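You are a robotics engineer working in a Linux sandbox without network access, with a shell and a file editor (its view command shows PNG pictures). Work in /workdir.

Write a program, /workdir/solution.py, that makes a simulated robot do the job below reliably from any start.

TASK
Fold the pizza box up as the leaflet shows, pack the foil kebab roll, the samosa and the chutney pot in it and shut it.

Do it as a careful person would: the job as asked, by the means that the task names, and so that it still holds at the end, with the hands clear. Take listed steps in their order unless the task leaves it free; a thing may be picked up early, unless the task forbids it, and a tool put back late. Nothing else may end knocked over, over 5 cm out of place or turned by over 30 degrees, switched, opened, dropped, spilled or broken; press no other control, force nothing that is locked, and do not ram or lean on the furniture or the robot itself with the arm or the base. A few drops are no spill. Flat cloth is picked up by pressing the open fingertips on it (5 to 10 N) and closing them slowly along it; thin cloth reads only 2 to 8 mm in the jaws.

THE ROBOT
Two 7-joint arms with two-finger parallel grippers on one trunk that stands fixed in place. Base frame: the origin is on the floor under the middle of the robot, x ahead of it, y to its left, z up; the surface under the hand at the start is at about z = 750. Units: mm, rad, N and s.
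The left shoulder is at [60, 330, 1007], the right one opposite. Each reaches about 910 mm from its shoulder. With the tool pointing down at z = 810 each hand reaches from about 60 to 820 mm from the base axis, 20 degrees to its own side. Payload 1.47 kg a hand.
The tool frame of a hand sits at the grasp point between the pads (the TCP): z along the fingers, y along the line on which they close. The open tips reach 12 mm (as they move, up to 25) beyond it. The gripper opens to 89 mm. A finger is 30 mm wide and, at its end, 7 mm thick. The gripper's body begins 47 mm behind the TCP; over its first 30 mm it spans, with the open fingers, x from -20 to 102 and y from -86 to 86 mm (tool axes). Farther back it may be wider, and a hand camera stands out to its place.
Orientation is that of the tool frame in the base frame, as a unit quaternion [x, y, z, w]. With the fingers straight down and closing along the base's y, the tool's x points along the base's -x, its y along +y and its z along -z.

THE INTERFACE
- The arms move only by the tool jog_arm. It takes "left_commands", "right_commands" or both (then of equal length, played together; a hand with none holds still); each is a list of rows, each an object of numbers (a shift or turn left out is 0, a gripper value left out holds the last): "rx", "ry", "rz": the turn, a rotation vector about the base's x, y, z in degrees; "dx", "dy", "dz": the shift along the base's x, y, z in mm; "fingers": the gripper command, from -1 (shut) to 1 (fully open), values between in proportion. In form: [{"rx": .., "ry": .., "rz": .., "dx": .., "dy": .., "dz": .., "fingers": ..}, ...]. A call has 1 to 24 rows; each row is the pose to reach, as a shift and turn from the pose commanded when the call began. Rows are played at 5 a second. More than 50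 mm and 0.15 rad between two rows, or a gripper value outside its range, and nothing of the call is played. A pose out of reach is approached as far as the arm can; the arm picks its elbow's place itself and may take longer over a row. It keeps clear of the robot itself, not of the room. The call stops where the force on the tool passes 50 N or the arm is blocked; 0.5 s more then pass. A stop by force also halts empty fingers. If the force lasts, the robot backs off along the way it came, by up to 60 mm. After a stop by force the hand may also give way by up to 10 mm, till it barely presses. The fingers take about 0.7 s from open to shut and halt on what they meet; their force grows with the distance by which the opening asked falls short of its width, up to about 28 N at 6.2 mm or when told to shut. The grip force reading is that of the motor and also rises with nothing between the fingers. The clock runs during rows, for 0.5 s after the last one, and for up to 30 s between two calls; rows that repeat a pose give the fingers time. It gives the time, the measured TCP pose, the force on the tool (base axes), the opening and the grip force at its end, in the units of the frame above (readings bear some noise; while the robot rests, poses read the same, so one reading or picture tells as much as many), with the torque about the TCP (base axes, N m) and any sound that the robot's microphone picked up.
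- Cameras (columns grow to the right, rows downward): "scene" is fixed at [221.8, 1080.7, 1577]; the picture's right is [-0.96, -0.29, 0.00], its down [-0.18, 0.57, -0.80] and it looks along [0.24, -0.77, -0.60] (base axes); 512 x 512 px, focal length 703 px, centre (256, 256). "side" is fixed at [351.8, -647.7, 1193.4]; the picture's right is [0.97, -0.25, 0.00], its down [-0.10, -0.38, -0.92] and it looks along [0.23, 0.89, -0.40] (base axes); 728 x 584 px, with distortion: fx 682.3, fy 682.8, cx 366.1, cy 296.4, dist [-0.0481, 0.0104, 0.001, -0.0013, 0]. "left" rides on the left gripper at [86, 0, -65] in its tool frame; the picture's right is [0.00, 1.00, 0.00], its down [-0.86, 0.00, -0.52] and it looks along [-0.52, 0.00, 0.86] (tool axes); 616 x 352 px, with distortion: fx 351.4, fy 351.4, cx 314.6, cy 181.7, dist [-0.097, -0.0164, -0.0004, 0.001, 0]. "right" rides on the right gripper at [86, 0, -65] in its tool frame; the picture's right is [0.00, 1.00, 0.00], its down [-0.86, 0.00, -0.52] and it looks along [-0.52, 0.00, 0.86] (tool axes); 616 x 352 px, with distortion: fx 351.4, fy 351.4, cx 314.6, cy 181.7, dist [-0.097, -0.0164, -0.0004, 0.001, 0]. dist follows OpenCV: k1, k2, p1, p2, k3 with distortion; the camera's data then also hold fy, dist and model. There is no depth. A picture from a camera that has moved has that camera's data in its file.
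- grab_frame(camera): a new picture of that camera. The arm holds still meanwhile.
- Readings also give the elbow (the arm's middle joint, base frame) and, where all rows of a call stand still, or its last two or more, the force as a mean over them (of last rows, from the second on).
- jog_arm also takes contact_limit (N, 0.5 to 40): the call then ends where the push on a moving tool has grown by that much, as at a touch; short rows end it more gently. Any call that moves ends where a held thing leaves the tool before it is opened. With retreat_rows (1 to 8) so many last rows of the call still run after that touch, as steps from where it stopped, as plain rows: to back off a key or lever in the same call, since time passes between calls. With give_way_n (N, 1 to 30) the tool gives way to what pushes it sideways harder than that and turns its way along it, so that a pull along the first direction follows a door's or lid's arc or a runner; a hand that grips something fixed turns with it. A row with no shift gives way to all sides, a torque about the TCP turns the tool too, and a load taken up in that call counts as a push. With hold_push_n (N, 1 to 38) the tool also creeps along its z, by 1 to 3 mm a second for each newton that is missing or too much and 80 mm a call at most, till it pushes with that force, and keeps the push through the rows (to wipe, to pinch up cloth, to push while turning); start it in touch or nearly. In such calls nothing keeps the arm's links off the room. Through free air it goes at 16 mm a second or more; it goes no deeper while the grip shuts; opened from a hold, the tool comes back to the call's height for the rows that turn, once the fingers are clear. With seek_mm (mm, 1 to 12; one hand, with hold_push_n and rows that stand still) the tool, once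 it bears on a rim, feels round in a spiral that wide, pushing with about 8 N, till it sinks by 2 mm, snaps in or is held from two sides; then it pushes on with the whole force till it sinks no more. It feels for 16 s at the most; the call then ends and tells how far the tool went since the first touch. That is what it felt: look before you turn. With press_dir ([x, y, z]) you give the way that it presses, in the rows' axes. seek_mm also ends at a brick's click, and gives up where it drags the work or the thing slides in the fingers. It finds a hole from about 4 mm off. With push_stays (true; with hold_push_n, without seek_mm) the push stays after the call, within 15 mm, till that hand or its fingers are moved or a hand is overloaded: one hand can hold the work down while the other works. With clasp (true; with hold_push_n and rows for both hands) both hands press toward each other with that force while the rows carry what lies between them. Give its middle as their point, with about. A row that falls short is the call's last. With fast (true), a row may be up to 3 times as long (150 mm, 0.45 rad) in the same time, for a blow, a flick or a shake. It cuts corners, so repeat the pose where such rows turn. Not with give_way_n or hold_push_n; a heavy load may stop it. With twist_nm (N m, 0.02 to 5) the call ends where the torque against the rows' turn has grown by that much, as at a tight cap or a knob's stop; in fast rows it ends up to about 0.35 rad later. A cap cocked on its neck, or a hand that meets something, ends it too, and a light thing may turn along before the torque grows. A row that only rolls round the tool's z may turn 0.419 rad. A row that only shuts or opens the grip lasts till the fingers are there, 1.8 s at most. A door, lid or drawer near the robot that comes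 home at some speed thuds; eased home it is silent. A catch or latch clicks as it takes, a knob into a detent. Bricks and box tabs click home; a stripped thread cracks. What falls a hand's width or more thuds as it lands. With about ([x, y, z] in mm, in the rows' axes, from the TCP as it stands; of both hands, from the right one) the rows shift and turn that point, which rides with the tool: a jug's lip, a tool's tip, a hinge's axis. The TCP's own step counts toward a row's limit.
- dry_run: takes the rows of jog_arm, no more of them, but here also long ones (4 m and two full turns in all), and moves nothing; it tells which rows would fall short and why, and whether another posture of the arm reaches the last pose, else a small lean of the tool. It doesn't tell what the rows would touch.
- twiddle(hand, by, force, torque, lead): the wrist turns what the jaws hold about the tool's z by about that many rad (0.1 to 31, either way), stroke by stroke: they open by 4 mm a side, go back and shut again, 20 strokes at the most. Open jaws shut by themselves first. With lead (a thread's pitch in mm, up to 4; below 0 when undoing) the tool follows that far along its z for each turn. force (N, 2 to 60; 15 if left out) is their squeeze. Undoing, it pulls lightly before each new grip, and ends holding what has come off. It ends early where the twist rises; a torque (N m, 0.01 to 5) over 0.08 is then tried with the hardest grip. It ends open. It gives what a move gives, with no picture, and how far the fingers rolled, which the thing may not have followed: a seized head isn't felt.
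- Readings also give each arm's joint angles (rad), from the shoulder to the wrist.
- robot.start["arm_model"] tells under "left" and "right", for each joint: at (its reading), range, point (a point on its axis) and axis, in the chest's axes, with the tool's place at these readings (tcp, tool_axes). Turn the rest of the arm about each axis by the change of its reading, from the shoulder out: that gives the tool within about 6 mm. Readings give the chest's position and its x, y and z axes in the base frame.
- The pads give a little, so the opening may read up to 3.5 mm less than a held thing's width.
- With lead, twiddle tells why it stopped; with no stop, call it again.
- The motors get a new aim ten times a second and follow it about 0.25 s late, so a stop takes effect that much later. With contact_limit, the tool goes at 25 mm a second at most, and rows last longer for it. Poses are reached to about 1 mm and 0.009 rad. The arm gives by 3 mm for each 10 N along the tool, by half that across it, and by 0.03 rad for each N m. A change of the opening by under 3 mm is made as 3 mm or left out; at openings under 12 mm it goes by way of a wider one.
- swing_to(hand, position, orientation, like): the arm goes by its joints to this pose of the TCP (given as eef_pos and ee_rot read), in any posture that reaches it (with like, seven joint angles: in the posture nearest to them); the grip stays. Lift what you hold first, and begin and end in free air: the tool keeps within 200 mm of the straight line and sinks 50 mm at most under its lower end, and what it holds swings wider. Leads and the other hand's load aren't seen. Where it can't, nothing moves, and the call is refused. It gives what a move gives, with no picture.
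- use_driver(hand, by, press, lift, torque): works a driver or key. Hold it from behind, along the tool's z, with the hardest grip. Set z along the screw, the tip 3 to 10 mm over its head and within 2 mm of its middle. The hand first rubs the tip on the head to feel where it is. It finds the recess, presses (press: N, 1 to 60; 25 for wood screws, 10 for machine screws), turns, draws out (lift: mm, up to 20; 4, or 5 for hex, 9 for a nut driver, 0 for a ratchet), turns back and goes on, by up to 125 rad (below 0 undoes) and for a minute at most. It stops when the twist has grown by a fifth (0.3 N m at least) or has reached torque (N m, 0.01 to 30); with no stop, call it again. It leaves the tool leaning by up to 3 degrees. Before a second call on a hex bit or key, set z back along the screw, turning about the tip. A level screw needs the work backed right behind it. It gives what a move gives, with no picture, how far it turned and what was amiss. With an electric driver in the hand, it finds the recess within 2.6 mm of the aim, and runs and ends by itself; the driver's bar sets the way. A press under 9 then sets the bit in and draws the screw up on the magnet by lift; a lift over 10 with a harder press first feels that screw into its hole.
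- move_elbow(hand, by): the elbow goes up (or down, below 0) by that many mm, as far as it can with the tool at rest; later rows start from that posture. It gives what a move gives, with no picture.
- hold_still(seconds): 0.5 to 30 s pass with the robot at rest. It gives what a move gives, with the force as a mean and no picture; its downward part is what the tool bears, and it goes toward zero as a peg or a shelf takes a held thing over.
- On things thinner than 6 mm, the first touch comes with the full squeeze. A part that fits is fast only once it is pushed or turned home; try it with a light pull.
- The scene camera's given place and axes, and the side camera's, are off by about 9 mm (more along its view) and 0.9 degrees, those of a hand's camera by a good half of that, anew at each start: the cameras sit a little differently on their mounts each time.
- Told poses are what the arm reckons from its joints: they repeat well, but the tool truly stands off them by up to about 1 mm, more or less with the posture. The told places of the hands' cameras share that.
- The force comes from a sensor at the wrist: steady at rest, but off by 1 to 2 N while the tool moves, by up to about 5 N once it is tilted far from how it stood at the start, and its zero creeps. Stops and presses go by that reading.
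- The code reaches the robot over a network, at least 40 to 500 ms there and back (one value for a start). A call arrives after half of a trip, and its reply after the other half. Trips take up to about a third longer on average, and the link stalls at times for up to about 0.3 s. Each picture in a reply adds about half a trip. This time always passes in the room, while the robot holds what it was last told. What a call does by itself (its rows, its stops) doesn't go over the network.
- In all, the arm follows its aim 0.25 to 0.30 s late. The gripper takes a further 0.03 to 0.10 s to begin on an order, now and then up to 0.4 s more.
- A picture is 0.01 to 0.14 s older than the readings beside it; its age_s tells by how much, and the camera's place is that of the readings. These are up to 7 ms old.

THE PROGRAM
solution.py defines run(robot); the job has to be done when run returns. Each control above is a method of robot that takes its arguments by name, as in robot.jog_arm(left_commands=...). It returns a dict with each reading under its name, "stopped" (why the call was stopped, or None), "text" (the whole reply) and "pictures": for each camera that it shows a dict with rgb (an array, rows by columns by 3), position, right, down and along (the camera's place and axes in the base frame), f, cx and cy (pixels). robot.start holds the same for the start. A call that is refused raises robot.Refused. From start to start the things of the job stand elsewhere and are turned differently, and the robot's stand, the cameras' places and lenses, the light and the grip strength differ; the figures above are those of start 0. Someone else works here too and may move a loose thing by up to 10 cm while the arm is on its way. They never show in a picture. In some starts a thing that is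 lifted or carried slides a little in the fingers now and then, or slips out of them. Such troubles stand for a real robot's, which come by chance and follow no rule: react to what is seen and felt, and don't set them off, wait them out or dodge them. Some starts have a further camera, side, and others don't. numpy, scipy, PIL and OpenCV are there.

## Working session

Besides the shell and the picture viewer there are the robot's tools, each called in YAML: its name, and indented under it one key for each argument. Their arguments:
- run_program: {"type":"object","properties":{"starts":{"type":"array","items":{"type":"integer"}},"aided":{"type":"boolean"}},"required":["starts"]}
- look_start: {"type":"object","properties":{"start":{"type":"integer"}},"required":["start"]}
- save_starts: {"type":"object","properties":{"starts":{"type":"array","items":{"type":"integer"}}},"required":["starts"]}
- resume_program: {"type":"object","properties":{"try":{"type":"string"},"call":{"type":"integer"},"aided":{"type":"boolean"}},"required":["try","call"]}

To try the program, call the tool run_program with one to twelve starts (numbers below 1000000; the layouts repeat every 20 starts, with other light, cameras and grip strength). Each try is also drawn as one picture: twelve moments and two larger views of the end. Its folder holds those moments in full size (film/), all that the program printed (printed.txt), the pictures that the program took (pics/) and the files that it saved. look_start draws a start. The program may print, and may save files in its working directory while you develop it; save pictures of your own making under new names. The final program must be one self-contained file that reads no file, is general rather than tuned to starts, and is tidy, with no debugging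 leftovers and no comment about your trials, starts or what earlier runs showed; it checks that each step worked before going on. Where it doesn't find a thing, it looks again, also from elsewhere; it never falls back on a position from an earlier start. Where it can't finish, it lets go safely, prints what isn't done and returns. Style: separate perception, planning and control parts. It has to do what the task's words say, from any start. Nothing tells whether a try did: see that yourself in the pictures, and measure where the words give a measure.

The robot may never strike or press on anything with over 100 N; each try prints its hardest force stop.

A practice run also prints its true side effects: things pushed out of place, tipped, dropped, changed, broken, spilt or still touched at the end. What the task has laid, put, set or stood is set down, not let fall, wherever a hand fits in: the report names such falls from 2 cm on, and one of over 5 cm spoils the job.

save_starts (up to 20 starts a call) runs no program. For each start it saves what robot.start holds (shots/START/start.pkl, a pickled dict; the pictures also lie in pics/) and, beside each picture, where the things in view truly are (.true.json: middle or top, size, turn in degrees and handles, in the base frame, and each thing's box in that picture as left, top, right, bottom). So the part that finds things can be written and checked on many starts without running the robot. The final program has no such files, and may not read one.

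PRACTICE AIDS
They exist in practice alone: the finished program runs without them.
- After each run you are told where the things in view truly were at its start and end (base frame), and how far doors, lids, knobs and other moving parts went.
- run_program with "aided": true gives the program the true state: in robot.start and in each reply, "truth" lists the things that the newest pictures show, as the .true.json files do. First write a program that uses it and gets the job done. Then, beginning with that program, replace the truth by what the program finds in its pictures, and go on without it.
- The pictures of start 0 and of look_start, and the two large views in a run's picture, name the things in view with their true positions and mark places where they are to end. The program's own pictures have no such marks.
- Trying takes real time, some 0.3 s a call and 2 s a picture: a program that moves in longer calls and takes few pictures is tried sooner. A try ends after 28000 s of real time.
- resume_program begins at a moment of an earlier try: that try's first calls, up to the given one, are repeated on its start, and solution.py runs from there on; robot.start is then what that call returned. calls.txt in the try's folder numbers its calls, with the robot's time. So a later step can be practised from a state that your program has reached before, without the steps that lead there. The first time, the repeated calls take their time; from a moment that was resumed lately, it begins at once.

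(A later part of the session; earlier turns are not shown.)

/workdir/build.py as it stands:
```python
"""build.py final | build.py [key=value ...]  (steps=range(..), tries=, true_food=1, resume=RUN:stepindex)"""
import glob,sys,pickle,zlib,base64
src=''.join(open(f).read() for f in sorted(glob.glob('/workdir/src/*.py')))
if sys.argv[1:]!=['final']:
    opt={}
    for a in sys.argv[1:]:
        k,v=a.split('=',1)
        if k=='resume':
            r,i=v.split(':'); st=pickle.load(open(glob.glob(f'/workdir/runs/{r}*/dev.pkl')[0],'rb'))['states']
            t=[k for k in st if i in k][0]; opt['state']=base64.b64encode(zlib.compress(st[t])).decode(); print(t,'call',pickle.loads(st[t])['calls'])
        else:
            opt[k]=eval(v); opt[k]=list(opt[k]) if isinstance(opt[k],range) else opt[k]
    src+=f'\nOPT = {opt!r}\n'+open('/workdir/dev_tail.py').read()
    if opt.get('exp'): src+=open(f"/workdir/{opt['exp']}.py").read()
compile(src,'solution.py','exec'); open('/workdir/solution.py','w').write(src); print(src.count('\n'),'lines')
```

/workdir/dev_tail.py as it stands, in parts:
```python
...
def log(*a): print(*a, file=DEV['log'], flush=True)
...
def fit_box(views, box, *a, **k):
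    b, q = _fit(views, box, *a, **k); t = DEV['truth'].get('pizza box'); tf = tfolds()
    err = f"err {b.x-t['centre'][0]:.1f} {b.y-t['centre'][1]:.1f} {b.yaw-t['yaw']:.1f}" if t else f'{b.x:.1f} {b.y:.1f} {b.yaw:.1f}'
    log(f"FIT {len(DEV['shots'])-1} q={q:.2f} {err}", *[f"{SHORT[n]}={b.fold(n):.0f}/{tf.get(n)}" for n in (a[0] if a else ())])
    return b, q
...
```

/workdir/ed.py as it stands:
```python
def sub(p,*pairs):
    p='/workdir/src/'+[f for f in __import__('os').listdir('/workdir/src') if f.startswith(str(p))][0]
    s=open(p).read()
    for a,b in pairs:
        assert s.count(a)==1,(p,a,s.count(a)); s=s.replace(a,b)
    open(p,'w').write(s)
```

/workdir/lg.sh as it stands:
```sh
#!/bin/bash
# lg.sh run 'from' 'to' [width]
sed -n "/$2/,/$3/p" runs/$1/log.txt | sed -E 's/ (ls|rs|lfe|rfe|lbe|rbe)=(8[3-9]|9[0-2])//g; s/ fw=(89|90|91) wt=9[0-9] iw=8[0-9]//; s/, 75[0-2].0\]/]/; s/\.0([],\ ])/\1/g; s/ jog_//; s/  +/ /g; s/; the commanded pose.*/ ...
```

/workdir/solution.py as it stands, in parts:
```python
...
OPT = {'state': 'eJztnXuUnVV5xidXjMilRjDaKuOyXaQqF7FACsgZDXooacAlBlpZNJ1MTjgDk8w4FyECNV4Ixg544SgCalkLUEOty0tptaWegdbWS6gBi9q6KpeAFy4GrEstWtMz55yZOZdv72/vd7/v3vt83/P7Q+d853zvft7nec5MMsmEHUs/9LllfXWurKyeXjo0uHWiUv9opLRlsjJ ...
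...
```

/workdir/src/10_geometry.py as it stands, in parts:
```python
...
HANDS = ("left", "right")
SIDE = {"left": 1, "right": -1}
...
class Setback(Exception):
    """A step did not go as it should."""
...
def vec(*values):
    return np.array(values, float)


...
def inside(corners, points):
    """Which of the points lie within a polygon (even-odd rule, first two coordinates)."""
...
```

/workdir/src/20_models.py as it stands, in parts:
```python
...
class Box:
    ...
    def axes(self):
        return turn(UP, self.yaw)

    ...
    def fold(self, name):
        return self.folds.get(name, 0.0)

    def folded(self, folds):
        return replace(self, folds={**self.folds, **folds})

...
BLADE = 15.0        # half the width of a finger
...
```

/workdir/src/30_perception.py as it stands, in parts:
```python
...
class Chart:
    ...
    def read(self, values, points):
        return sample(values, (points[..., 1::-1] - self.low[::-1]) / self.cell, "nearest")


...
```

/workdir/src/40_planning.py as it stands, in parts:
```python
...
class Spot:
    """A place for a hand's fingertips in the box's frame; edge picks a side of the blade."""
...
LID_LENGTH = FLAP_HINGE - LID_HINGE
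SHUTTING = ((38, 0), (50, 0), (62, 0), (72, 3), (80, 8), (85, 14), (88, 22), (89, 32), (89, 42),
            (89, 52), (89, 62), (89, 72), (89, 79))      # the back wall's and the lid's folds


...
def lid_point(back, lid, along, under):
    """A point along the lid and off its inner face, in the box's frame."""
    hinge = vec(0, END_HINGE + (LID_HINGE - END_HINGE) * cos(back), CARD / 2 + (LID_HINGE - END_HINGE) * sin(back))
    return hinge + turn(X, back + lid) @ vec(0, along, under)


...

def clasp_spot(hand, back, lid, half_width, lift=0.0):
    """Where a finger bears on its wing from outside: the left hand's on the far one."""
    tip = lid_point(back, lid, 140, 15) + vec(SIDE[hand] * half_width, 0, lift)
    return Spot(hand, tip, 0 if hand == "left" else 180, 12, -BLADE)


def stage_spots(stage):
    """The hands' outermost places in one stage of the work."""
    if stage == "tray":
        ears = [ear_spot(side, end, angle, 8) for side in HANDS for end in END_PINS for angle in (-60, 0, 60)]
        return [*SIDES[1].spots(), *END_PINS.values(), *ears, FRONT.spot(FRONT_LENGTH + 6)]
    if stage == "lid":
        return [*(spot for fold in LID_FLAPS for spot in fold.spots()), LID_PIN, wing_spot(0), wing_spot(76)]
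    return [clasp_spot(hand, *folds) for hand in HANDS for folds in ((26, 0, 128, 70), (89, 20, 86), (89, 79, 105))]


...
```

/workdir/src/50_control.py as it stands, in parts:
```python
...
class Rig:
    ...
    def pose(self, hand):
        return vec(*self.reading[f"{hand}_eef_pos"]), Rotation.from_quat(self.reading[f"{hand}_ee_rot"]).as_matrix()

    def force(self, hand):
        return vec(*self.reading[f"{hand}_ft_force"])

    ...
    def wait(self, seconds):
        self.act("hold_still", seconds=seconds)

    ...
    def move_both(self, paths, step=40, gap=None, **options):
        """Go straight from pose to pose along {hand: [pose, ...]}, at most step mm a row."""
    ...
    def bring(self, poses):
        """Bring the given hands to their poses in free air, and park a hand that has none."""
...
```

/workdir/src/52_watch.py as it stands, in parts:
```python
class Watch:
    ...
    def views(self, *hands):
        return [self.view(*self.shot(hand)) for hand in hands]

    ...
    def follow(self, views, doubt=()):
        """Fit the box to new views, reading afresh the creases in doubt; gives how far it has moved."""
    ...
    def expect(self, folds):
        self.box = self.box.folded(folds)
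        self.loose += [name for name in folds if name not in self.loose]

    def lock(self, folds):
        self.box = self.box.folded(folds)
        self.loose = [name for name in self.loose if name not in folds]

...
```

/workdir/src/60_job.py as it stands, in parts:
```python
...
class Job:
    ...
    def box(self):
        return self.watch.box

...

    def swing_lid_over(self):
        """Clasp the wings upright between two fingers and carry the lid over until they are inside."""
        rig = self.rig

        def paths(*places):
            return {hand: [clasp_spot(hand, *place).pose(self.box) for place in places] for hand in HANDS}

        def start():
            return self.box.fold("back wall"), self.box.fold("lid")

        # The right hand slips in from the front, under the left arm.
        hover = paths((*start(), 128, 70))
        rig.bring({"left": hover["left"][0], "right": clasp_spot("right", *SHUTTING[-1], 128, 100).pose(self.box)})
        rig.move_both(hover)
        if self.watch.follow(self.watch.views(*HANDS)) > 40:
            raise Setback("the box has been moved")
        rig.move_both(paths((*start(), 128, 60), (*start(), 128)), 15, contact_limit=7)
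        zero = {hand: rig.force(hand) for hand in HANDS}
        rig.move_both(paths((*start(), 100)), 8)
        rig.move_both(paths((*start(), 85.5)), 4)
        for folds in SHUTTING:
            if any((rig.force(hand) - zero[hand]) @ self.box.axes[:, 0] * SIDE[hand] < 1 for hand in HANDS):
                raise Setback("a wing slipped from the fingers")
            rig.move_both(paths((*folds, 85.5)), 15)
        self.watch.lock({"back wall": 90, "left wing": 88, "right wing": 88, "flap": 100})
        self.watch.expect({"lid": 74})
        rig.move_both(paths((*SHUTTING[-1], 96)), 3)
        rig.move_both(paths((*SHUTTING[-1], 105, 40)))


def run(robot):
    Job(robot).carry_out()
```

```bash
cd /workdir && cat > e1.py <<'EOF'

def experiment(job):
    rig, watch = job.rig, job.watch
    def spot(hand, back, lid, along, half, lift=0):
        tip = lid_point(back, lid, along, 15) + vec(SIDE[hand] * half, 0, lift)
        return Spot(hand, tip, 0 if hand == "left" else 180, 12, -BLADE)
    def paths(*places): return {h: [spot(h, *p).pose(job.box) for p in places] for h in HANDS}
    st = job.box.fold("back wall"), job.box.fold("lid"), 140
    hover = paths((*st, 128, 70))
    rig.bring({"left": hover["left"][0], "right": spot("right", 89, 79, 140, 128, 100).pose(job.box)})
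    rig.move_both(hover); watch.follow(watch.views(*HANDS))
    rig.move_both(paths((*st, 128)), 15, contact_limit=7)
    rig.wait(2); zero = rig.force('left') + rig.force('right')
    rig.move_both(paths((*st, 100)), 8); rig.move_both(paths((*st, 85.5)), 4)
    b = job.box
    for p in OPT['way']:
        rig.move_both(paths((*p, 85.5)), 15); rig.wait(1.5)
        log('AT', p, rig.force('left') + rig.force('right') - zero)
        b, q = fit_box(watch.views(*HANDS), b.folded({'back wall': p[0] - 4, 'lid': max(0, p[1] - 4), 'left wing': 90, 'right wing': 90}), ['back wall', 'lid'])
EOF
python3 build.py resume=060_start0:shut exp="'e1'" 'way=[(38,0,140),(50,0,140),(60,0,140),(67,2,139),(74,4,138),(80,7,137),(85,12,136),(88,20,135),(89,32,135),(89,45,135),(89,58,135),(89,70,135),(89,79,135)]'
```

```text
shut the lid call 547
1947 lines
```

resume_program:
  try: "060_start0"
  call: 547
  aided: true

```text
start 0: the program ran to its end; ended at 1151 s after 62 calls; force stops 0; side effects: pizza box right dust is still touched; pizza box left dust is still touched; picture: runs/061_start0/film.png
truly, at the start (base frame, mm): pizza box middle [503.0, 51.0, 751.0], turned 15.0 degrees; foil kebab roll middle [725.0, 146.0, 764.0], turned -95.0 degrees; pizza box inside top [503.0, 52.0, 753.0], turned 15.0 degrees; samosa middle [682.0, 258.0, 764.0], turned 103.0 degrees; chutney pot middle [718.0, -86.0, 764.0], turned -30.0 degrees; toothpick holder middle [429.0, -161.0, 764.0], turned -46.0 degrees; holder cap middle [405.0, -184.0, 764.0], turned -49.0 degrees; pizza box left front ear middle [421.0, -98.0, 751.0], turned to -0.0 degrees (shut 90.0, open 0.0); pizza box inner wall middle [551.0, -126.0, 751.0], turned to -0.0 degrees (shut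 90.0, open 0.0); pizza box wall top middle [543.0, -97.0, 751.0], turned to -0.0 degrees (shut 90.0, open 0.0); pizza box front wall middle [535.0, -68.0, 751.0], turned to -0.0 degrees (shut 90.0, open 0.0); curry plate middle [446.0, -317.0, 764.0], turned -50.0 degrees; peach saucer middle [595.0, -195.0, 761.0], turned -90.0 degrees; jug lid middle [632.0, -402.0, 970.0], turned 28.0 degrees; pizza box left side middle [389.0, 20.0, 751.0], turned to 0.0 degrees (shut 90.0, open 0.0); pizza box left lid wing middle [336.0, 259.0, 751.0], turned to 0.0 degrees (shut 90.0, open 0.0)
truly, at the end (base frame, mm): pizza box middle [455.0, 13.0, 751.0], turned 2.0 degrees; foil kebab roll middle [492.0, 30.0, 767.0], turned -88.0 degrees; pizza box inside top [455.0, 14.0, 753.0], turned 2.0 degrees; samosa middle [421.0, 52.0, 767.0], turned -149.0 degrees; chutney pot middle [419.0, -11.0, 767.0], turned -87.0 degrees; pizza box left lid wing middle [367.0, 12.0, 810.0], turned to 87.9 degrees (shut 90.0, open 0.0); pizza box right lid wing middle [540.0, 18.0, 810.0], turned to 96.2 degrees (shut 90.0, open 0.0); pizza box left side middle [364.0, 10.0, 778.0], turned to 89.7 degrees (shut 90.0, open 0.0); pizza box right side middle [547.0, 16.0, 778.0], turned to 89.9 degrees (shut 90.0, open 0.0); pizza box lid flap middle [458.0, -66.0, 832.0], turned to 100.1 degrees (shut 90.0, open 0.0); pizza box lid middle [455.0, 24.0, 829.0], turned to 77.7 degrees (shut 90.0, open 0.0); pizza box wall top middle [458.0, -81.0, 804.0], turned to 93.3 degrees (shut 90.0, open 0.0); pizza box inner wall middle [458.0, -77.0, 778.0], turned to 85.9 degrees (shut 90.0, open 0.0); pizza box front wall middle [458.0, -84.0, 778.0], turned to 89.5 degrees (shut 90.0, open 0.0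); pizza box left back ear middle [390.0, 104.0, 778.0], turned to 89.4 degrees (shut 90.0, open 0.0); pizza box right back ear middle [514.0, 108.0, 778.0], turned to 89.8 degrees (shut 90.0, open 0.0)
truly, parts that move: pizza box left front ear turns from 90 (shut) to 0 (open) degrees: -0 at the start, -0 to -0 on the way, -0 at the end; pizza box inner wall turns from 90 (shut) to 0 (open) degrees: -0 at the start, -0 to 85.9 on the way, 85.9 at the end; pizza box wall top turns from 90 (shut) to 0 (open) degrees: -0 at the start, -0 to 93.4 on the way, 93.3 at the end; pizza box front wall turns from 90 (shut) to 0 (open) degrees: -0 at the start, -0 to 89.5 on the way, 89.5 at the end; pizza box left side turns from 90 (shut) to 0 (open) degrees: 0 at the start, 0 to 89.9 on the way, 89.7 at the end; pizza box left lid wing turns from 90 (shut) to 0 (open) degrees: 0 at the start, 0 to 88.9 on the way, 87.9 at the end; pizza box left back ear turns from 90 (shut) to 0 (open) degrees: 86.6 at the start, 86.5 to 89.4 on the way, 89.4 at the end; pizza box back wall turns from 90 (shut) to 0 (open) degrees: 27.7 at the start, 25.1 to 84.6 on the way, 84.6 at the end
```

```bash
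cd /workdir && ./lg.sh 061_start0 '^FIT' 'zzz' | grep -v " l \[" | cut -c1-150
```

```text
FIT 1 q=0.72 err -0.5 -0.8 0.1 rlw=52/49.8 lf=97/100.2 llw=49/45.9 bw=28/27.5 l=-1/-0.9
 # 555 1081.5 hold [[455, 14] 0 bw=28 l=-1 lf=100 llw=46 rlw=50]
 # 559 1088.7 hold [[455, 13] 0 bw=37 l=-1 lf=100 llw=87 rlw=93]
AT (38, 0, 140) [-0. 0.4 0. ]
FIT 3 q=0.78 err -0.6 -0.8 0.4 bw=37/36.7 l=-2/-1.1
 # 563 1093.8 hold [[455, 13] 0 bw=47 l=1 lf=100 llw=87 rlw=93]
AT (50, 0, 140) [-0.2 -0.5 -1.6]
FIT 5 q=0.81 err -0.8 -1.7 0.6 bw=48/47.1 l=-0/0.6
 # 567 1099.1 hold [[455, 13] 0 bw=56 l=2 lf=100 llw=87 rlw=93]
AT (60, 0, 140) [-0.1 -0.1 -0.8]
FIT 7 q=0.87 err -0.7 -3.1 0.3 bw=55/55.8 l=2/2.1
 # 571 1104 hold [[456, 11] 1 bw=62 l=4 lf=100 llw=88 rlw=92]
AT (67, 2, 139) [-0.2 0.7 0.1]
FIT 9 q=0.84 err -0.9 -1.8 -0.4 bw=62/62.3 l=3/4.5
 # 575 1109.1 hold [[456, 11] 1 bw=68 l=7 lf=100 llw=88 rlw=92]
AT (74, 4, 138) [-0.5 1.1 1.5]
FIT 11 q=0.80 err -1 -2 -0.5 bw=69/68.5 l=5/7.2
 # 579 1114.1 hold [[456, 11] 1 bw=74 l=11 lf=100 llw=88 rlw=93]
AT (80, 7, 137) [0.3 0.8 3.5]
FIT 13 q=0.88 err -0.4 -2 -0.5 bw=74/73.9 l=10/10.8
 # 583 1119 hold [[456, 11] 1 bw=79 l=15 lf=100 llw=89 rlw=94]
AT (85, 12, 136) [-0.3 0.3 4.9]
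FIT 15 q=0.86 err -0.6 -1.9 -0.7 bw=79/79.3 l=15/15.0
 # 587 1124 hold [[456, 11] 1 bw=82 l=23 lf=100 llw=89 rlw=95]
AT (88, 20, 135) [0.9 0. 3.2]
FIT 17 q=0.84 err -0.6 -1.8 -0.7 bw=81/82 l=24/23.3
 # 591 1129.2 hold [[456, 11] 1 bw=85 l=33 lf=100 llw=88 rlw=95]
AT (89, 32, 135) [ 0.5 -0.5 2.4]
FIT 19 q=0.88 err -0.3 -0.8 0.2 bw=83/84.6 l=33/33.3
 # 595 1134.5 hold [[456, 12] 2 bw=85 l=45 lf=100 llw=88 rlw=96]
AT (89, 45, 135) [0.3 0. 1.6]
FIT 21 q=0.90 err -0.6 -1.3 -0.7 bw=84/84.6 l=41/44.6
 # 599 1139.6 hold [[456, 12] 2 bw=85 l=57 lf=100 llw=88 rlw=96]
AT (89, 58, 135) [ 0.8 -0.2 1.3]
FIT 23 q=0.86 err -0.1 -0.7 -0.5 bw=85/84.6 l=54/57.2
 # 603 1144.6 hold [[455, 12] 2 bw=85 l=69 lf=100 llw=88 rlw=96]
AT (89, 70, 135) [-0.3 -0.1 0.9]
FIT 25 q=0.78 err -0.3 -0.4 -0.4 bw=84/84.6 l=66/69.2
 # 607 1149.5 hold [[455, 13] 2 bw=85 l=78 lf=100 llw=88 rlw=96]
AT (89, 79, 135) [-0.2 -0.5 0.6]
FIT 27 q=0.82 err -0.7 -1 -0.3 bw=85/84.6 l=75/77.7
```

```bash
cd /workdir && python3 - <<'EOF'
from ed import sub
sub('40',('''SHUTTING = ((38, 0), (50, 0), (62, 0), (72, 3), (80, 8), (85, 14), (88, 22), (89, 32), (89, 42),
            (89, 52), (89, 62), (89, 72), (89, 79))      # the back wall's and the lid's folds
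''','''# Stretches of the lid's way over: the back wall's fold, the lid's, and the fingers' place along the lid.
# As the lid comes upright they bear down along it, which keeps the loose tray from sliding.
SHUTTING = (((38, 0, 140), (50, 0, 140), (60, 0, 140), (67, 2, 139), (74, 4, 138)),
            ((80, 7, 137), (86, 11, 136), (91, 16, 135.5), (94, 23, 135.5)),
            ((93, 33, 135.5), (92, 45, 135.5)),
            ((91, 58, 135.5), (90, 70, 135.5), (90, 79, 135.5)))
CLASP_END = SHUTTING[-1][-1]
'''),
('def clasp_spot(hand, back, lid, half_width, lift=0.0):','def clasp_spot(hand, back, lid, along, half_width=85.5, lift=0.0):'),
('lid_point(back, lid, 140, 15)','lid_point(back, lid, along, 15)'),
('''    return [clasp_spot(hand, *folds) for hand in HANDS for folds in ((26, 0, 128, 70), (89, 20, 86), (89, 79, 105))]''',
'''    places = (26, 0, 140, 128, 70), SHUTTING[1][-1], (*CLASP_END, 105)
    return [clasp_spot(hand, *place) for hand in HANDS for place in places]'''))
s=open('src/60_job.py').read()
a,b=s.index('    def swing_lid_over(self):'),s.index('def run(robot)')
s=s[:a]+'''    def swing_lid_over(self):
        """Clasp the wings upright between two fingers and carry the lid over until they are inside."""
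        rig, watch = self.rig, self.watch

        def paths(*places):
            return {hand: [clasp_spot(hand, *place).pose(self.box) for place in places] for hand in HANDS}

        def beside(half_width, lift=0.0):
            return self.box.fold("back wall"), self.box.fold("lid"), 140, half_width, lift

        # The right hand comes in from the front, under the left arm.
        rig.bring({"left": clasp_spot("left", *beside(128, 70)).pose(self.box),
                   "right": clasp_spot("right", *CLASP_END, 128, 100).pose(self.box)})
        rig.move_both(paths(beside(128, 70)))
        if watch.follow(watch.views(*HANDS)) > 40:
            raise Setback("the box has been moved")
        rig.move_both(paths(beside(128, 60), beside(128)), 15, contact_limit=7)
        zero = {hand: rig.force(hand) for hand in HANDS}
        rig.move_both(paths(beside(100)), 8)
        rig.move_both(paths(beside(85.5)), 4)
        watch.lock({"left wing": 90, "right wing": 90, "flap": 100})
        for stretch in SHUTTING:
            if any((rig.force(hand) - zero[hand]) @ self.box.axes[:, 0] * SIDE[hand] < 1 for hand in HANDS):
                raise Setback("a wing slipped from the fingers")
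            rig.move_both(paths(*stretch), 10)
            watch.expect({"back wall": min(stretch[-1][0] - 5, 88), "lid": stretch[-1][1]})
            watch.follow(watch.views(*HANDS))
        rig.move_both(paths((*CLASP_END, 96)), 3)
        rig.move_both(paths((*CLASP_END, 105, 40)))


'''+s[b:]
open('src/60_job.py','w').write(s)
EOF
python3 build.py resume=060_start0:shut 'steps=[13]' tries=1
```

```text
shut the lid call 547
1935 lines
```

resume_program:
  try: "060_start0"
  call: 547
  aided: true

```text
start 0: the program ran to its end; ended at 1139 s after 44 calls; force stops 0; side effects: none; picture: runs/062_start0/film.png
truly, at the start (base frame, mm): pizza box middle [503.0, 51.0, 751.0], turned 15.0 degrees; foil kebab roll middle [725.0, 146.0, 764.0], turned -95.0 degrees; pizza box inside top [503.0, 52.0, 753.0], turned 15.0 degrees; samosa middle [682.0, 258.0, 764.0], turned 103.0 degrees; chutney pot middle [718.0, -86.0, 764.0], turned -30.0 degrees; toothpick holder middle [429.0, -161.0, 764.0], turned -46.0 degrees; holder cap middle [405.0, -184.0, 764.0], turned -49.0 degrees; pizza box left front ear middle [421.0, -98.0, 751.0], turned to -0.0 degrees (shut 90.0, open 0.0); pizza box inner wall middle [551.0, -126.0, 751.0], turned to -0.0 degrees (shut 90.0, open 0.0); pizza box wall top middle [543.0, -97.0, 751.0], turned to -0.0 degrees (shut 90.0, open 0.0); pizza box front wall middle [535.0, -68.0, 751.0], turned to -0.0 degrees (shut 90.0, open 0.0); curry plate middle [446.0, -317.0, 764.0], turned -50.0 degrees; peach saucer middle [595.0, -195.0, 761.0], turned -90.0 degrees; jug lid middle [632.0, -402.0, 970.0], turned 28.0 degrees; pizza box left side middle [389.0, 20.0, 751.0], turned to 0.0 degrees (shut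 90.0, open 0.0); pizza box left lid wing middle [336.0, 259.0, 751.0], turned to 0.0 degrees (shut 90.0, open 0.0)
truly, at the end (base frame, mm): pizza box middle [453.0, 10.0, 751.0], turned 2.0 degrees; foil kebab roll middle [490.0, 28.0, 767.0], turned -88.0 degrees; pizza box inside top [453.0, 12.0, 753.0], turned 2.0 degrees; samosa middle [419.0, 50.0, 767.0], turned -148.0 degrees; chutney pot middle [417.0, -14.0, 767.0], turned -86.0 degrees; holder cap middle [405.0, -184.0, 764.0], turned -49.0 degrees; jug lid middle [632.0, -402.0, 970.0], turned 28.0 degrees; curry plate middle [446.0, -317.0, 764.0], turned -50.0 degrees; toothpick holder middle [429.0, -161.0, 764.0], turned -46.0 degrees; pizza box wall top middle [457.0, -83.0, 804.0], turned to 93.3 degrees (shut 90.0, open 0.0); pizza box front wall middle [457.0, -86.0, 778.0], turned to 89.5 degrees (shut 90.0, open 0.0); pizza box inner wall middle [457.0, -79.0, 778.0], turned to 85.9 degrees (shut 90.0, open 0.0); pizza box left back ear middle [387.0, 101.0, 778.0], turned to 90.0 degrees (shut 90.0, open 0.0); pizza box lid flap middle [456.0, -72.0, 777.0], turned to 99.9 degrees (shut 90.0, open 0.0); water jug middle [610.0, -414.0, 859.0], turned 28.0 degrees; pizza box back wall middle [449.0, 107.0, 778.0], turned to 90.5 degrees (shut 90.0, open 0.0)
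truly, parts that move: pizza box left front ear turns from 90 (shut) to 0 (open) degrees: -0 at the start, -0 to -0 on the way, -0 at the end; pizza box inner wall turns from 90 (shut) to 0 (open) degrees: -0 at the start, -0 to 85.9 on the way, 85.9 at the end; pizza box wall top turns from 90 (shut) to 0 (open) degrees: -0 at the start, -0 to 93.4 on the way, 93.3 at the end; pizza box front wall turns from 90 (shut) to 0 (open) degrees: -0 at the start, -0 to 89.5 on the way, 89.5 at the end; pizza box left side turns from 90 (shut) to 0 (open) degrees: 0 at the start, 0 to 89.9 on the way, 89.9 at the end; pizza box left lid wing turns from 90 (shut) to 0 (open) degrees: 0 at the start, 0 to 90.3 on the way, 88 at the end; pizza box right side turns from 90 (shut) to 0 (open) degrees: 89.9 at the start, 89.9 to 89.9 on the way, 89.9 at the end; pizza box right back ear turns from 90 (shut) to 0 (open) degrees: 89.9 at the start, 89.9 to 90 on the way, 90 at the end
The box is packed and shut.
```

```bash
cd /workdir && ./lg.sh 062_start0 '^FIT' 'zzz' | sed -E 's/ g0.0\/[0-9.]+//g' | cut -c1-170
```

```text
FIT 1 q=0.77 err -0.3 -0.7 0.1 rlw=51/49.8 lf=97/100.2 llw=48/45.9 bw=28/27.5 l=-1/-0.9
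 # 554 1078.8 l [601.3 274.7 872.6] F[ 0.2 -0.3 -0.4] r [306.7 274.3 872.6] F[0.9 0.7 0.5] [[455, 14] 0 bw=28 l=-1 lf=100 llw=46 rlw=50]
 # 555 1080.5 l [574. 274.1 872.7] F[ 2.1 -0.1 -0.3] r [334.5 274.2 873.4] F[-1.1 1.3 0.8] [[455, 14] 0 bw=25 l=-1 lf=100 llw=67 rlw=72]
 # 556 1082.1 l [561.3 274.8 873.9] F[ 5.9 -0.3 -0.3] r [345.5 274.6 872.8] F[-4.9 0.2 1.5] [[455, 14] 0 bw=25 l=-1 lf=100 llw=86 rlw=93]
 # 557 1086.8 l [560.7 138.9 962.4] F[4.8 0.1 1.1] r [346.8 138.6 960.5] F[-5.1 1.1 1.5] [[455, 12] 0 bw=67 l=8 lf=100 llw=90 rlw=93]
FIT 3 q=0.83 err -0.7 -2 0.1 bw=67/67 l=8/8.1
 # 560 1091.7 l [560.8 29.3 939.1] F[4.5 0.2 0. ] r [347.8 28.1 937.9] F[-4.2 1.1 0.4] [[456, 11] 1 bw=90 l=23 lf=100 llw=90 rlw=95]
FIT 5 q=0.89 err -1.2 -1.4 -0.5 bw=89/90.5 l=24/22.7
 # 563 1095 l [561.1 -2.8 906.9] F[ 4.3 0.2 -0.3] r [348.2 -6.3 905.9] F[-3.9 0.9 1.3] [[455, 10] 2 bw=90 l=42 lf=100 llw=90 rlw=94]
FIT 7 q=0.80 err -0.7 -0.9 -0.8 bw=88/90.5 l=45/41.8
 # 566 1099 l [562. -26.9 836.6] F[ 4.3 -0.7 0. ] r [348.7 -32.5 835.4] F[-3.1 0.9 1.3] [[455, 11] 2 bw=90 l=73 lf=100 llw=90 rlw=94]
FIT 9 q=0.85 err -1.2 -1.1 0.1 bw=87/90.5 l=79/73.2
 # 569 1102 l [569.8 -25.5 835.8] F[ 0.2 -0.4 -0.5] r [339.3 -33.8 835.4] F[0.9 0.5 0.3] [[453, 10] 2 bw=90 l=73 lf=100 llw=88 rlw=88]
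 # 570 1103.5 l [579.2 -25.4 875.8] F[ 0.3 -0.5 -0.4] r [330.7 -34.6 876.2] F[0.6 0.5 0.7] [[453, 10] 2 bw=90 l=73 lf=100 llw=88 rlw=88]
 # 571 1104.9 l [579.2 -24.8 939.8] F[ 0.1 -0.5 0. ] [[453, 10] 2 bw=90 l=73 lf=100 llw=88 rlw=88]
 # 572 1106.2 r [329.6 -34.5 939.7] F[1. 0.7 0.2] [[453, 10] 2 bw=90 l=73 lf=100 llw=88 rlw=88]
 # 573 1111.3 swin r [ 330. -270.3 1079.8] F[ 0.8 0.2 -0.1] [[453, 10] 2 bw=90 l=73 lf=100 llw=88 rlw=88]
 # 574 1113.3 swin l [455. -34.9 983.9] F[ 0.4 -0.3 -0.3] [[453, 10] 2 bw=90 l=73 lf=100 llw=88 rlw=88]
FIT 10 q=0.99 err -0.2 -1 0.2 bw=89/90.4 l=75/73.2
FIT 10 q=1.00 err 0.3 -0.9 0.2 bw=90/90.4 l=74/73.2
 # 576 1115.4 l [455.7 -36.1 904.2] F[ 0.3 -0.7 -0.3] [[453, 10] 2 bw=90 l=73 lf=100 llw=88 rlw=88]
 # 577 1117.3 l [455.5 -36.2 884.3] F[ 0.4 -0.5 -0.4] [[453, 10] 2 bw=90 l=73 lf=100 llw=88 rlw=88]
 # 578 1118.7 l [455.6 -36.3 869.5] F[ 0.6 -0.6 0.8] [[453, 10] 2 bw=90 l=75 lf=100 llw=88 rlw=88]
 # 579 1120 l [455.9 -36.7 859.6] F[ 0.5 -1.1 1.2] [[453, 10] 2 bw=90 l=78 lf=100 llw=88 rlw=88]
 # 580 1121.2 l [455.5 -36.1 849.5] F[ 0.4 -1.1 1.3] [[453, 10] 2 bw=90 l=82 lf=100 llw=88 rlw=88]
 # 581 1122.5 l [455.7 -36.3 842.7] F[ 0.4 -1.3 1.2] [[453, 10] 2 bw=90 l=85 lf=100 llw=88 rlw=88]
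 # 582 1123.8 l [455.9 -36.6 837.1] F[ 0.3 -1.2 1.8] [[453, 10] 2 bw=90 l=87 lf=100 llw=88 rlw=88]
 # 583 1124.8 l [455.7 -36.7 833.4] F[ 0.6 -1.9 2.1] [[453, 10] 2 bw=90 l=88 lf=100 llw=88 rlw=88]
 # 584 1125.9 l [455.4 -36.4 830.6] F[ 0.7 -0.9 2.1] [[453, 10] 2 bw=90 l=90 lf=100 llw=88 rlw=88]
 # 585 1127 l [455.3 -36.4 828.4] F[ 0.4 -0.7 2.3] [[453, 10] 2 bw=90 l=90 lf=100 llw=88 rlw=88]
 # 586 1128 l [455.5 -36.4 826.6] F[ 0.6 -0.7 2.4] [[453, 10] 2 bw=90 l=91 lf=100 llw=88 rlw=88]
 # 587 1131.4 hold [[453, 10] 2 bw=90 l=91 lf=100 llw=88 rlw=88]
 # 588 1133.2 l [455.5 -36.1 839.2] F[ 0.2 -0.6 -0.4] [[453, 10] 2 bw=90 l=91 lf=100 llw=88 rlw=88]
 # 589 1134.9 l [563.2 12.6 944.2] F[ 0.3 -0.7 -0.7] [[453, 10] 2 bw=90 l=91 lf=100 llw=88 rlw=88]
FIT 11 q=0.97 err -1.2 -1.2 0.4 bw=89/90.5 l=90/91.3
FIT 11 q=0.97 err -1.1 -1.2 0.4 bw=89/90.5 l=90/91.3
DONE shut the lid [[453, 10] 2 bw=90 l=91 lf=100 llw=88 rlw=88]
 # 591 1138.6 swin l [ 329.6 329.6 1079.6] F[ 0.4 -0.6 -0.7] [[453, 10] 2 bw=90 l=91 lf=100 llw=88 rlw=88]
```

View /workdir/runs/062_start0/film.png

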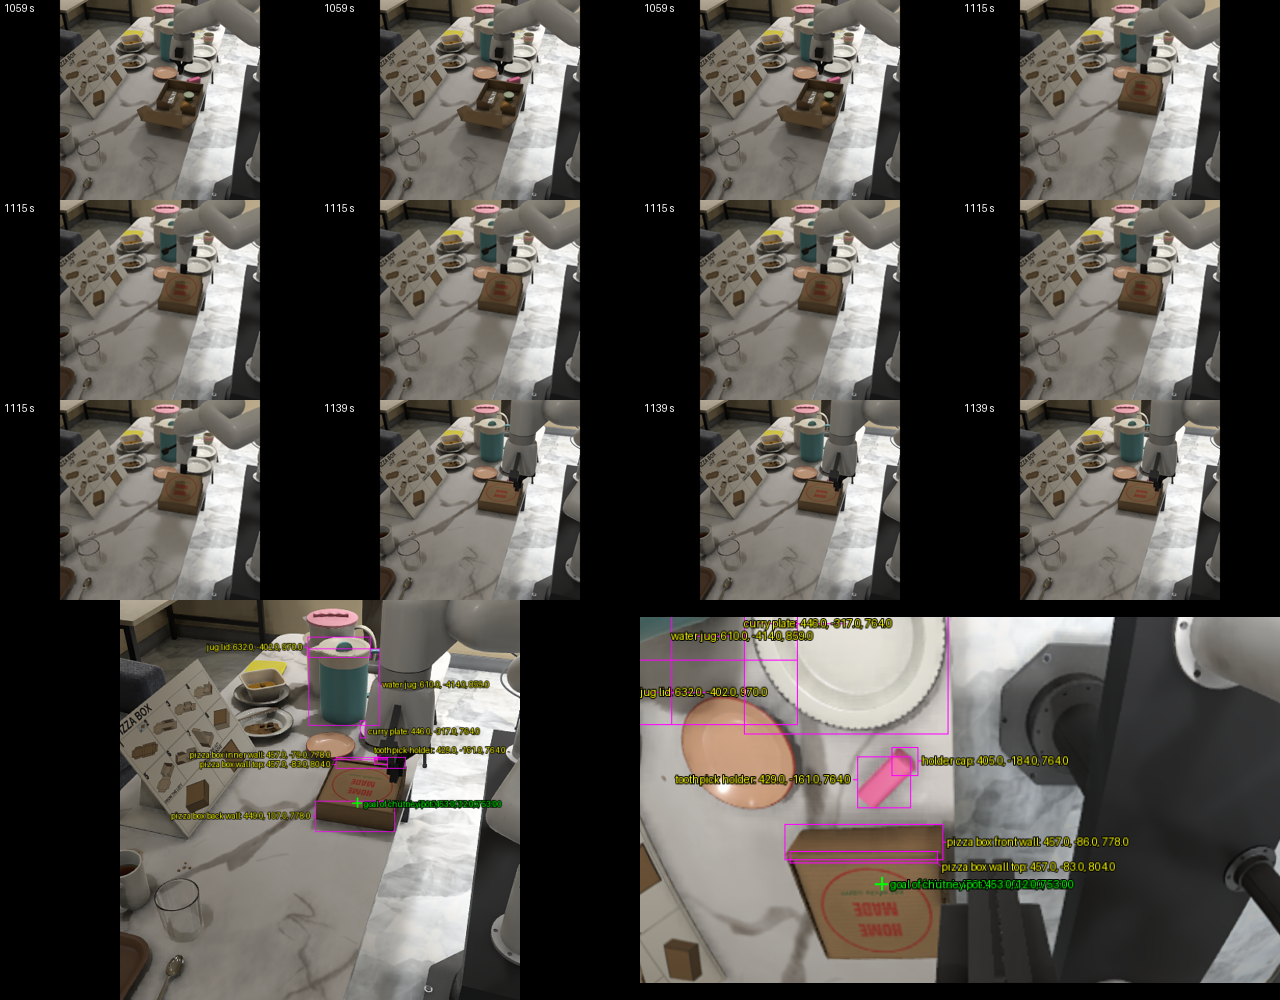

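```bash
cd /workdir && python3 build.py tries=3 && cat > sm.sh <<'EOF'
#!/bin/bash
# summary of a run: setbacks and final state
for d in runs/$1_start*; do echo "== $d $(grep -c '^  #' $d/log.txt) calls; $(grep -E '^(DONE|FAILED)' $d/log.txt | tail -1 | cut -c1-170)"; awk '/^STEP/{s=$2" "$3" "$4" "$5} /^  #/{n=$2} /^SETBACK/{sub(/; the commanded pose[^\[]*/,""); sub(/ \(the readings are from after the stop\)/,""); sub(/line \[[0-9, ]*\]/,""); gsub(/\047/,""); sub(/logged, /,""); sub(/, move, move_both, play/,""); print "   #"n, s":", substr($0,9,190)}' $d/log.txt; done
EOF
chmod +x sm.sh
```

```text
1935 lines
```

run_program:
  starts: [2,3,4,6,7,8,9,10,11,12]
  aided: true

```text
start 2: the program ran to its end; ended at 227 s after 110 calls; force stops 0; side effects: none; picture: runs/063_start2/film.png
truly, at the start (base frame, mm): pizza box middle [496.0, -21.0, 751.0], turned 1.0 degrees; foil kebab roll middle [710.0, -33.0, 764.0], turned -93.0 degrees; pizza box inside top [496.0, -19.0, 753.0], turned 1.0 degrees; samosa middle [684.0, 210.0, 764.0], turned 135.0 degrees; chutney pot middle [730.0, -138.0, 764.0], turned -68.0 degrees; toothpick holder middle [429.0, -261.0, 764.0], turned -46.0 degrees; pizza box left front ear middle [381.0, -146.0, 751.0], turned to -0.0 degrees (shut 90.0, open 0.0); pizza box wall top middle [500.0, -174.0, 751.0], turned to -0.0 degrees (shut 90.0, open 0.0); holder cap middle [404.0, -284.0, 764.0], turned -49.0 degrees; pizza box inner wall middle [501.0, -204.0, 751.0], turned to -0.0 degrees (shut 90.0, open 0.0); pizza box front wall middle [499.0, -144.0, 751.0], turned to -0.0 degrees (shut 90.0, open 0.0); pizza box left lid wing middle [383.0, 221.0, 751.0], turned to 0.0 degrees (shut 90.0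, open 0.0); pizza box lid middle [491.0, 220.0, 751.0], turned to 0.0 degrees (shut 90.0, open 0.0); pizza box left side middle [378.0, -24.0, 751.0], turned to 0.0 degrees (shut 90.0, open 0.0); pizza box left back ear middle [375.0, 99.0, 751.0], turned to 0.0 degrees (shut 90.0, open 0.0); pizza box back wall middle [493.0, 102.0, 751.0], turned to 0.0 degrees (shut 90.0, open 0.0)
truly, at the end (base frame, mm): pizza box middle [500.0, -18.0, 751.0], turned 2.0 degrees; foil kebab roll middle [710.0, -33.0, 764.0], turned -93.0 degrees; pizza box inside top [500.0, -16.0, 753.0], turned 2.0 degrees; samosa middle [684.0, 210.0, 764.0], turned 135.0 degrees; chutney pot middle [730.0, -138.0, 764.0], turned -68.0 degrees; holder cap middle [405.0, -285.0, 764.0], turned 134.0 degrees; toothpick holder middle [429.0, -261.0, 764.0], turned 134.0 degrees; pizza box left lid wing middle [384.0, 223.0, 752.0], turned to 0.0 degrees (shut 90.0, open 0.0); pizza box left front ear middle [386.0, -145.0, 752.0], turned to -0.0 degrees (shut 90.0, open 0.0); pizza box lid flap middle [488.0, 336.0, 752.0], turned to 0.0 degrees (shut 90.0, open 0.0); curry plate middle [446.0, -417.0, 764.0], turned -50.0 degrees; pizza box inner wall middle [506.0, -201.0, 752.0], turned to -0.0 degrees (shut 90.0, open 0.0); pizza box lid middle [492.0, 223.0, 752.0], turned to -0.0 degrees (shut 90.0, open 0.0); pizza box wall top middle [505.0, -171.0, 752.0], turned to -0.0 degrees (shut 90.0, open 0.0); jug lid middle [632.0, -502.0, 970.0], turned 28.0 degrees; pizza box front wall middle [504.0, -141.0, 752.0], turned to 0.3 degrees (shut 90.0, open 0.0)
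truly, parts that move: pizza box left front ear turns from 90 (shut) to 0 (open) degrees: -0 at the start, -0 to -0 on the way, -0 at the end; pizza box wall top turns from 90 (shut) to 0 (open) degrees: -0 at the start, -0 to -0 on the way, -0 at the end; pizza box inner wall turns from 90 (shut) to 0 (open) degrees: -0 at the start, -0 to -0 on the way, -0 at the end; pizza box front wall turns from 90 (shut) to 0 (open) degrees: -0 at the start, -0 to 0.5 on the way, 0.3 at the end; pizza box left lid wing turns from 90 (shut) to 0 (open) degrees: 0 at the start, 0 to 0 on the way, 0 at the end; pizza box lid turns from 90 (shut) to 0 (open) degrees: 0 at the start, -0.1 to 0 on the way, -0 at the end; pizza box left side turns from 90 (shut) to 0 (open) degrees: 0 at the start, 0 to 8 on the way, 0.7 at the end; pizza box left back ear turns from 90 (shut) to 0 (open) degrees: 0 at the start, 0 to 0.1 on the way, 0 at the end
Setback in the step 'fold the left side up': the finger slipped off the flap's end
Setback in the step 'fold the left side up': the finger slipped off the flap's end
Setback in the step 'fold the left side up': the finger slipped off the flap's end
Not done: fold the left side up; fold the right side up; fold the back ears in; fold the front ears in; stand the front wall up and roll it over; fold the lid's right wing up; fold the lid's flap up; fold the lid's left wing up; raise the lid; pack the foil kebab roll; pack the samosa; pack the chutney pot; shut the lid

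start 3: the program ran to its end; ended at 989 s after 590 calls; force stops 1, the hardest at 50 N; side effects: none; picture: runs/063_start3/film.png
truly, at the start (base frame, mm): pizza box middle [467.0, 147.0, 751.0], turned 5.0 degrees; foil kebab roll middle [679.0, 23.0, 764.0], turned -110.0 degrees; pizza box inside top [467.0, 149.0, 753.0], turned 5.0 degrees; samosa middle [681.0, 179.0, 764.0], turned -5.0 degrees; chutney pot middle [599.0, -90.0, 764.0], turned -178.0 degrees; pizza box inner wall middle [484.0, -34.0, 751.0], turned to -0.0 degrees (shut 90.0, open 0.0); pizza box wall top middle [481.0, -5.0, 751.0], turned to -0.0 degrees (shut 90.0, open 0.0); pizza box front wall middle [478.0, 25.0, 751.0], turned to -0.0 degrees (shut 90.0, open 0.0); pizza box left front ear middle [361.0, 15.0, 751.0], turned to 0.0 degrees (shut 90.0, open 0.0); toothpick holder middle [379.0, -211.0, 764.0], turned -46.0 degrees; pizza box right front ear middle [596.0, 36.0, 751.0], turned to -0.0 degrees (shut 90.0, open 0.0); pizza box back wall middle [456.0, 270.0, 751.0], turned to 0.0 degrees (shut 90.0, open 0.0); holder cap middle [354.0, -234.0, 764.0], turned -49.0 degrees; pizza box left back ear middle [338.0, 259.0, 751.0], turned to 0.0 degrees (shut 90.0, open 0.0); peach saucer middle [545.0, -245.0, 761.0], turned -90.0 degrees; pizza box left side middle [349.0, 137.0, 751.0], turned to 0.0 degrees (shut 90.0, open 0.0)
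truly, at the end (base frame, mm): pizza box middle [421.0, -40.0, 751.0], turned 10.0 degrees; foil kebab roll middle [454.0, -12.0, 767.0], turned -80.0 degrees; pizza box inside top [420.0, -39.0, 753.0], turned 10.0 degrees; samosa middle [370.0, -5.0, 767.0], turned 100.0 degrees; chutney pot middle [392.0, -70.0, 767.0], turned 102.0 degrees; holder cap middle [354.0, -234.0, 764.0], turned -49.0 degrees; toothpick holder middle [379.0, -211.0, 764.0], turned -46.0 degrees; pizza box wall top middle [437.0, -132.0, 804.0], turned to 93.4 degrees (shut 90.0, open 0.0); jug lid middle [582.0, -452.0, 970.0], turned 28.0 degrees; pizza box left front ear middle [376.0, -144.0, 778.0], turned to 89.6 degrees (shut 90.0, open 0.0); curry plate middle [396.0, -367.0, 764.0], turned -50.0 degrees; pizza box front wall middle [438.0, -136.0, 778.0], turned to 89.5 degrees (shut 90.0, open 0.0); pizza box inner wall middle [437.0, -129.0, 778.0], turned to 85.8 degrees (shut 90.0, open 0.0); pizza box lid flap middle [436.0, -123.0, 778.0], turned to 96.4 degrees (shut 90.0, open 0.0); pizza box left lid wing middle [334.0, -55.0, 781.0], turned to 88.0 degrees (shut 90.0, open 0.0); pizza box left side middle [330.0, -57.0, 778.0], turned to 89.8 degrees (shut 90.0, open 0.0)
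truly, parts that move: pizza box inner wall turns from 90 (shut) to 0 (open) degrees: -0 at the start, -0 to 109.9 on the way, 85.8 at the end; pizza box wall top turns from 90 (shut) to 0 (open) degrees: -0 at the start, -0 to 97.5 on the way, 93.4 at the end; pizza box front wall turns from 90 (shut) to 0 (open) degrees: -0 at the start, -0.1 to 90.6 on the way, 89.5 at the end; pizza box left front ear turns from 90 (shut) to 0 (open) degrees: 0 at the start, -71.8 to 149.7 on the way, 89.6 at the end; pizza box right front ear turns from 90 (shut) to 0 (open) degrees: -0 at the start, -76.7 to 151.2 on the way, 89.6 at the end; pizza box back wall turns from 90 (shut) to 0 (open) degrees: 0 at the start, -0.2 to 90.5 on the way, 90.5 at the end; pizza box left back ear turns from 90 (shut) to 0 (open) degrees: 0 at the start, -71.7 to 151.2 on the way, 90 at the end; pizza box left side turns from 90 (shut) to 0 (open) degrees: 0 at the start, 0 to 159 on the way, 89.8 at the end
Setback in the step 'fold the left side up': stopped in row 2 (left hand): the force on the tool passed its limit at 50 N (the readings are from after the stop); the commanded pose is now the measured one
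The box is packed and shut.

start 4: the program ran to its end; ended at 1234 s after 703 calls; force stops 2, the hardest at 50 N; side effects: none; picture: runs/063_start4/film.png
truly, at the start (base frame, mm): pizza box middle [477.0, 23.0, 751.0], turned 11.0 degrees; foil kebab roll middle [693.0, 51.0, 764.0], turned -76.0 degrees; pizza box inside top [477.0, 25.0, 753.0], turned 11.0 degrees; samosa middle [680.0, 164.0, 764.0], turned 103.0 degrees; chutney pot middle [665.0, -167.0, 764.0], turned 25.0 degrees; pizza box lid middle [433.0, 260.0, 751.0], turned to 0.0 degrees (shut 90.0, open 0.0); pizza box right lid wing middle [538.0, 284.0, 751.0], turned to 0.0 degrees (shut 90.0, open 0.0); pizza box back wall middle [455.0, 144.0, 751.0], turned to 0.0 degrees (shut 90.0, open 0.0); pizza box right back ear middle [571.0, 165.0, 751.0], turned to 0.0 degrees (shut 90.0, open 0.0); pizza box lid flap middle [412.0, 372.0, 751.0], turned to 0.0 degrees (shut 90.0, open 0.0); pizza box left lid wing middle [326.0, 244.0, 751.0], turned to 0.0 degrees (shut 90.0, open 0.0); pizza box left back ear middle [339.0, 122.0, 751.0], turned to 0.0 degrees (shut 90.0, open 0.0); tumbler middle [630.0, 395.0, 796.0], turned -90.0 degrees; toothpick holder middle [379.0, -261.0, 764.0], turned -46.0 degrees; pizza box left front ear middle [384.0, -119.0, 751.0], turned to -0.0 degrees (shut 90.0, open 0.0); pizza box inner wall middle [511.0, -156.0, 751.0], turned to -0.0 degrees (shut 90.0, open 0.0)
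truly, at the end (base frame, mm): pizza box middle [416.0, -44.0, 751.0], turned 9.0 degrees; foil kebab roll middle [453.0, -22.0, 767.0], turned -80.0 degrees; pizza box inside top [416.0, -42.0, 753.0], turned 9.0 degrees; samosa middle [382.0, -6.0, 767.0], turned -81.0 degrees; chutney pot middle [385.0, -72.0, 767.0], turned 5.0 degrees; holder cap middle [354.0, -284.0, 764.0], turned -49.0 degrees; toothpick holder middle [379.0, -261.0, 764.0], turned -46.0 degrees; pizza box wall top middle [431.0, -136.0, 804.0], turned to 93.5 degrees (shut 90.0, open 0.0); pizza box left front ear middle [370.0, -146.0, 778.0], turned to 89.6 degrees (shut 90.0, open 0.0); pizza box front wall middle [432.0, -139.0, 778.0], turned to 89.5 degrees (shut 90.0, open 0.0); pizza box inner wall middle [430.0, -132.0, 778.0], turned to 85.7 degrees (shut 90.0, open 0.0); pizza box lid flap middle [429.0, -125.0, 778.0], turned to 99.1 degrees (shut 90.0, open 0.0); curry plate middle [396.0, -417.0, 764.0], turned -50.0 degrees; jug lid middle [582.0, -502.0, 970.0], turned 28.0 degrees; pizza box left lid wing middle [329.0, -56.0, 781.0], turned to 88.0 degrees (shut 90.0, open 0.0); pizza box left side middle [326.0, -58.0, 778.0], turned to 89.9 degrees (shut 90.0, open 0.0)
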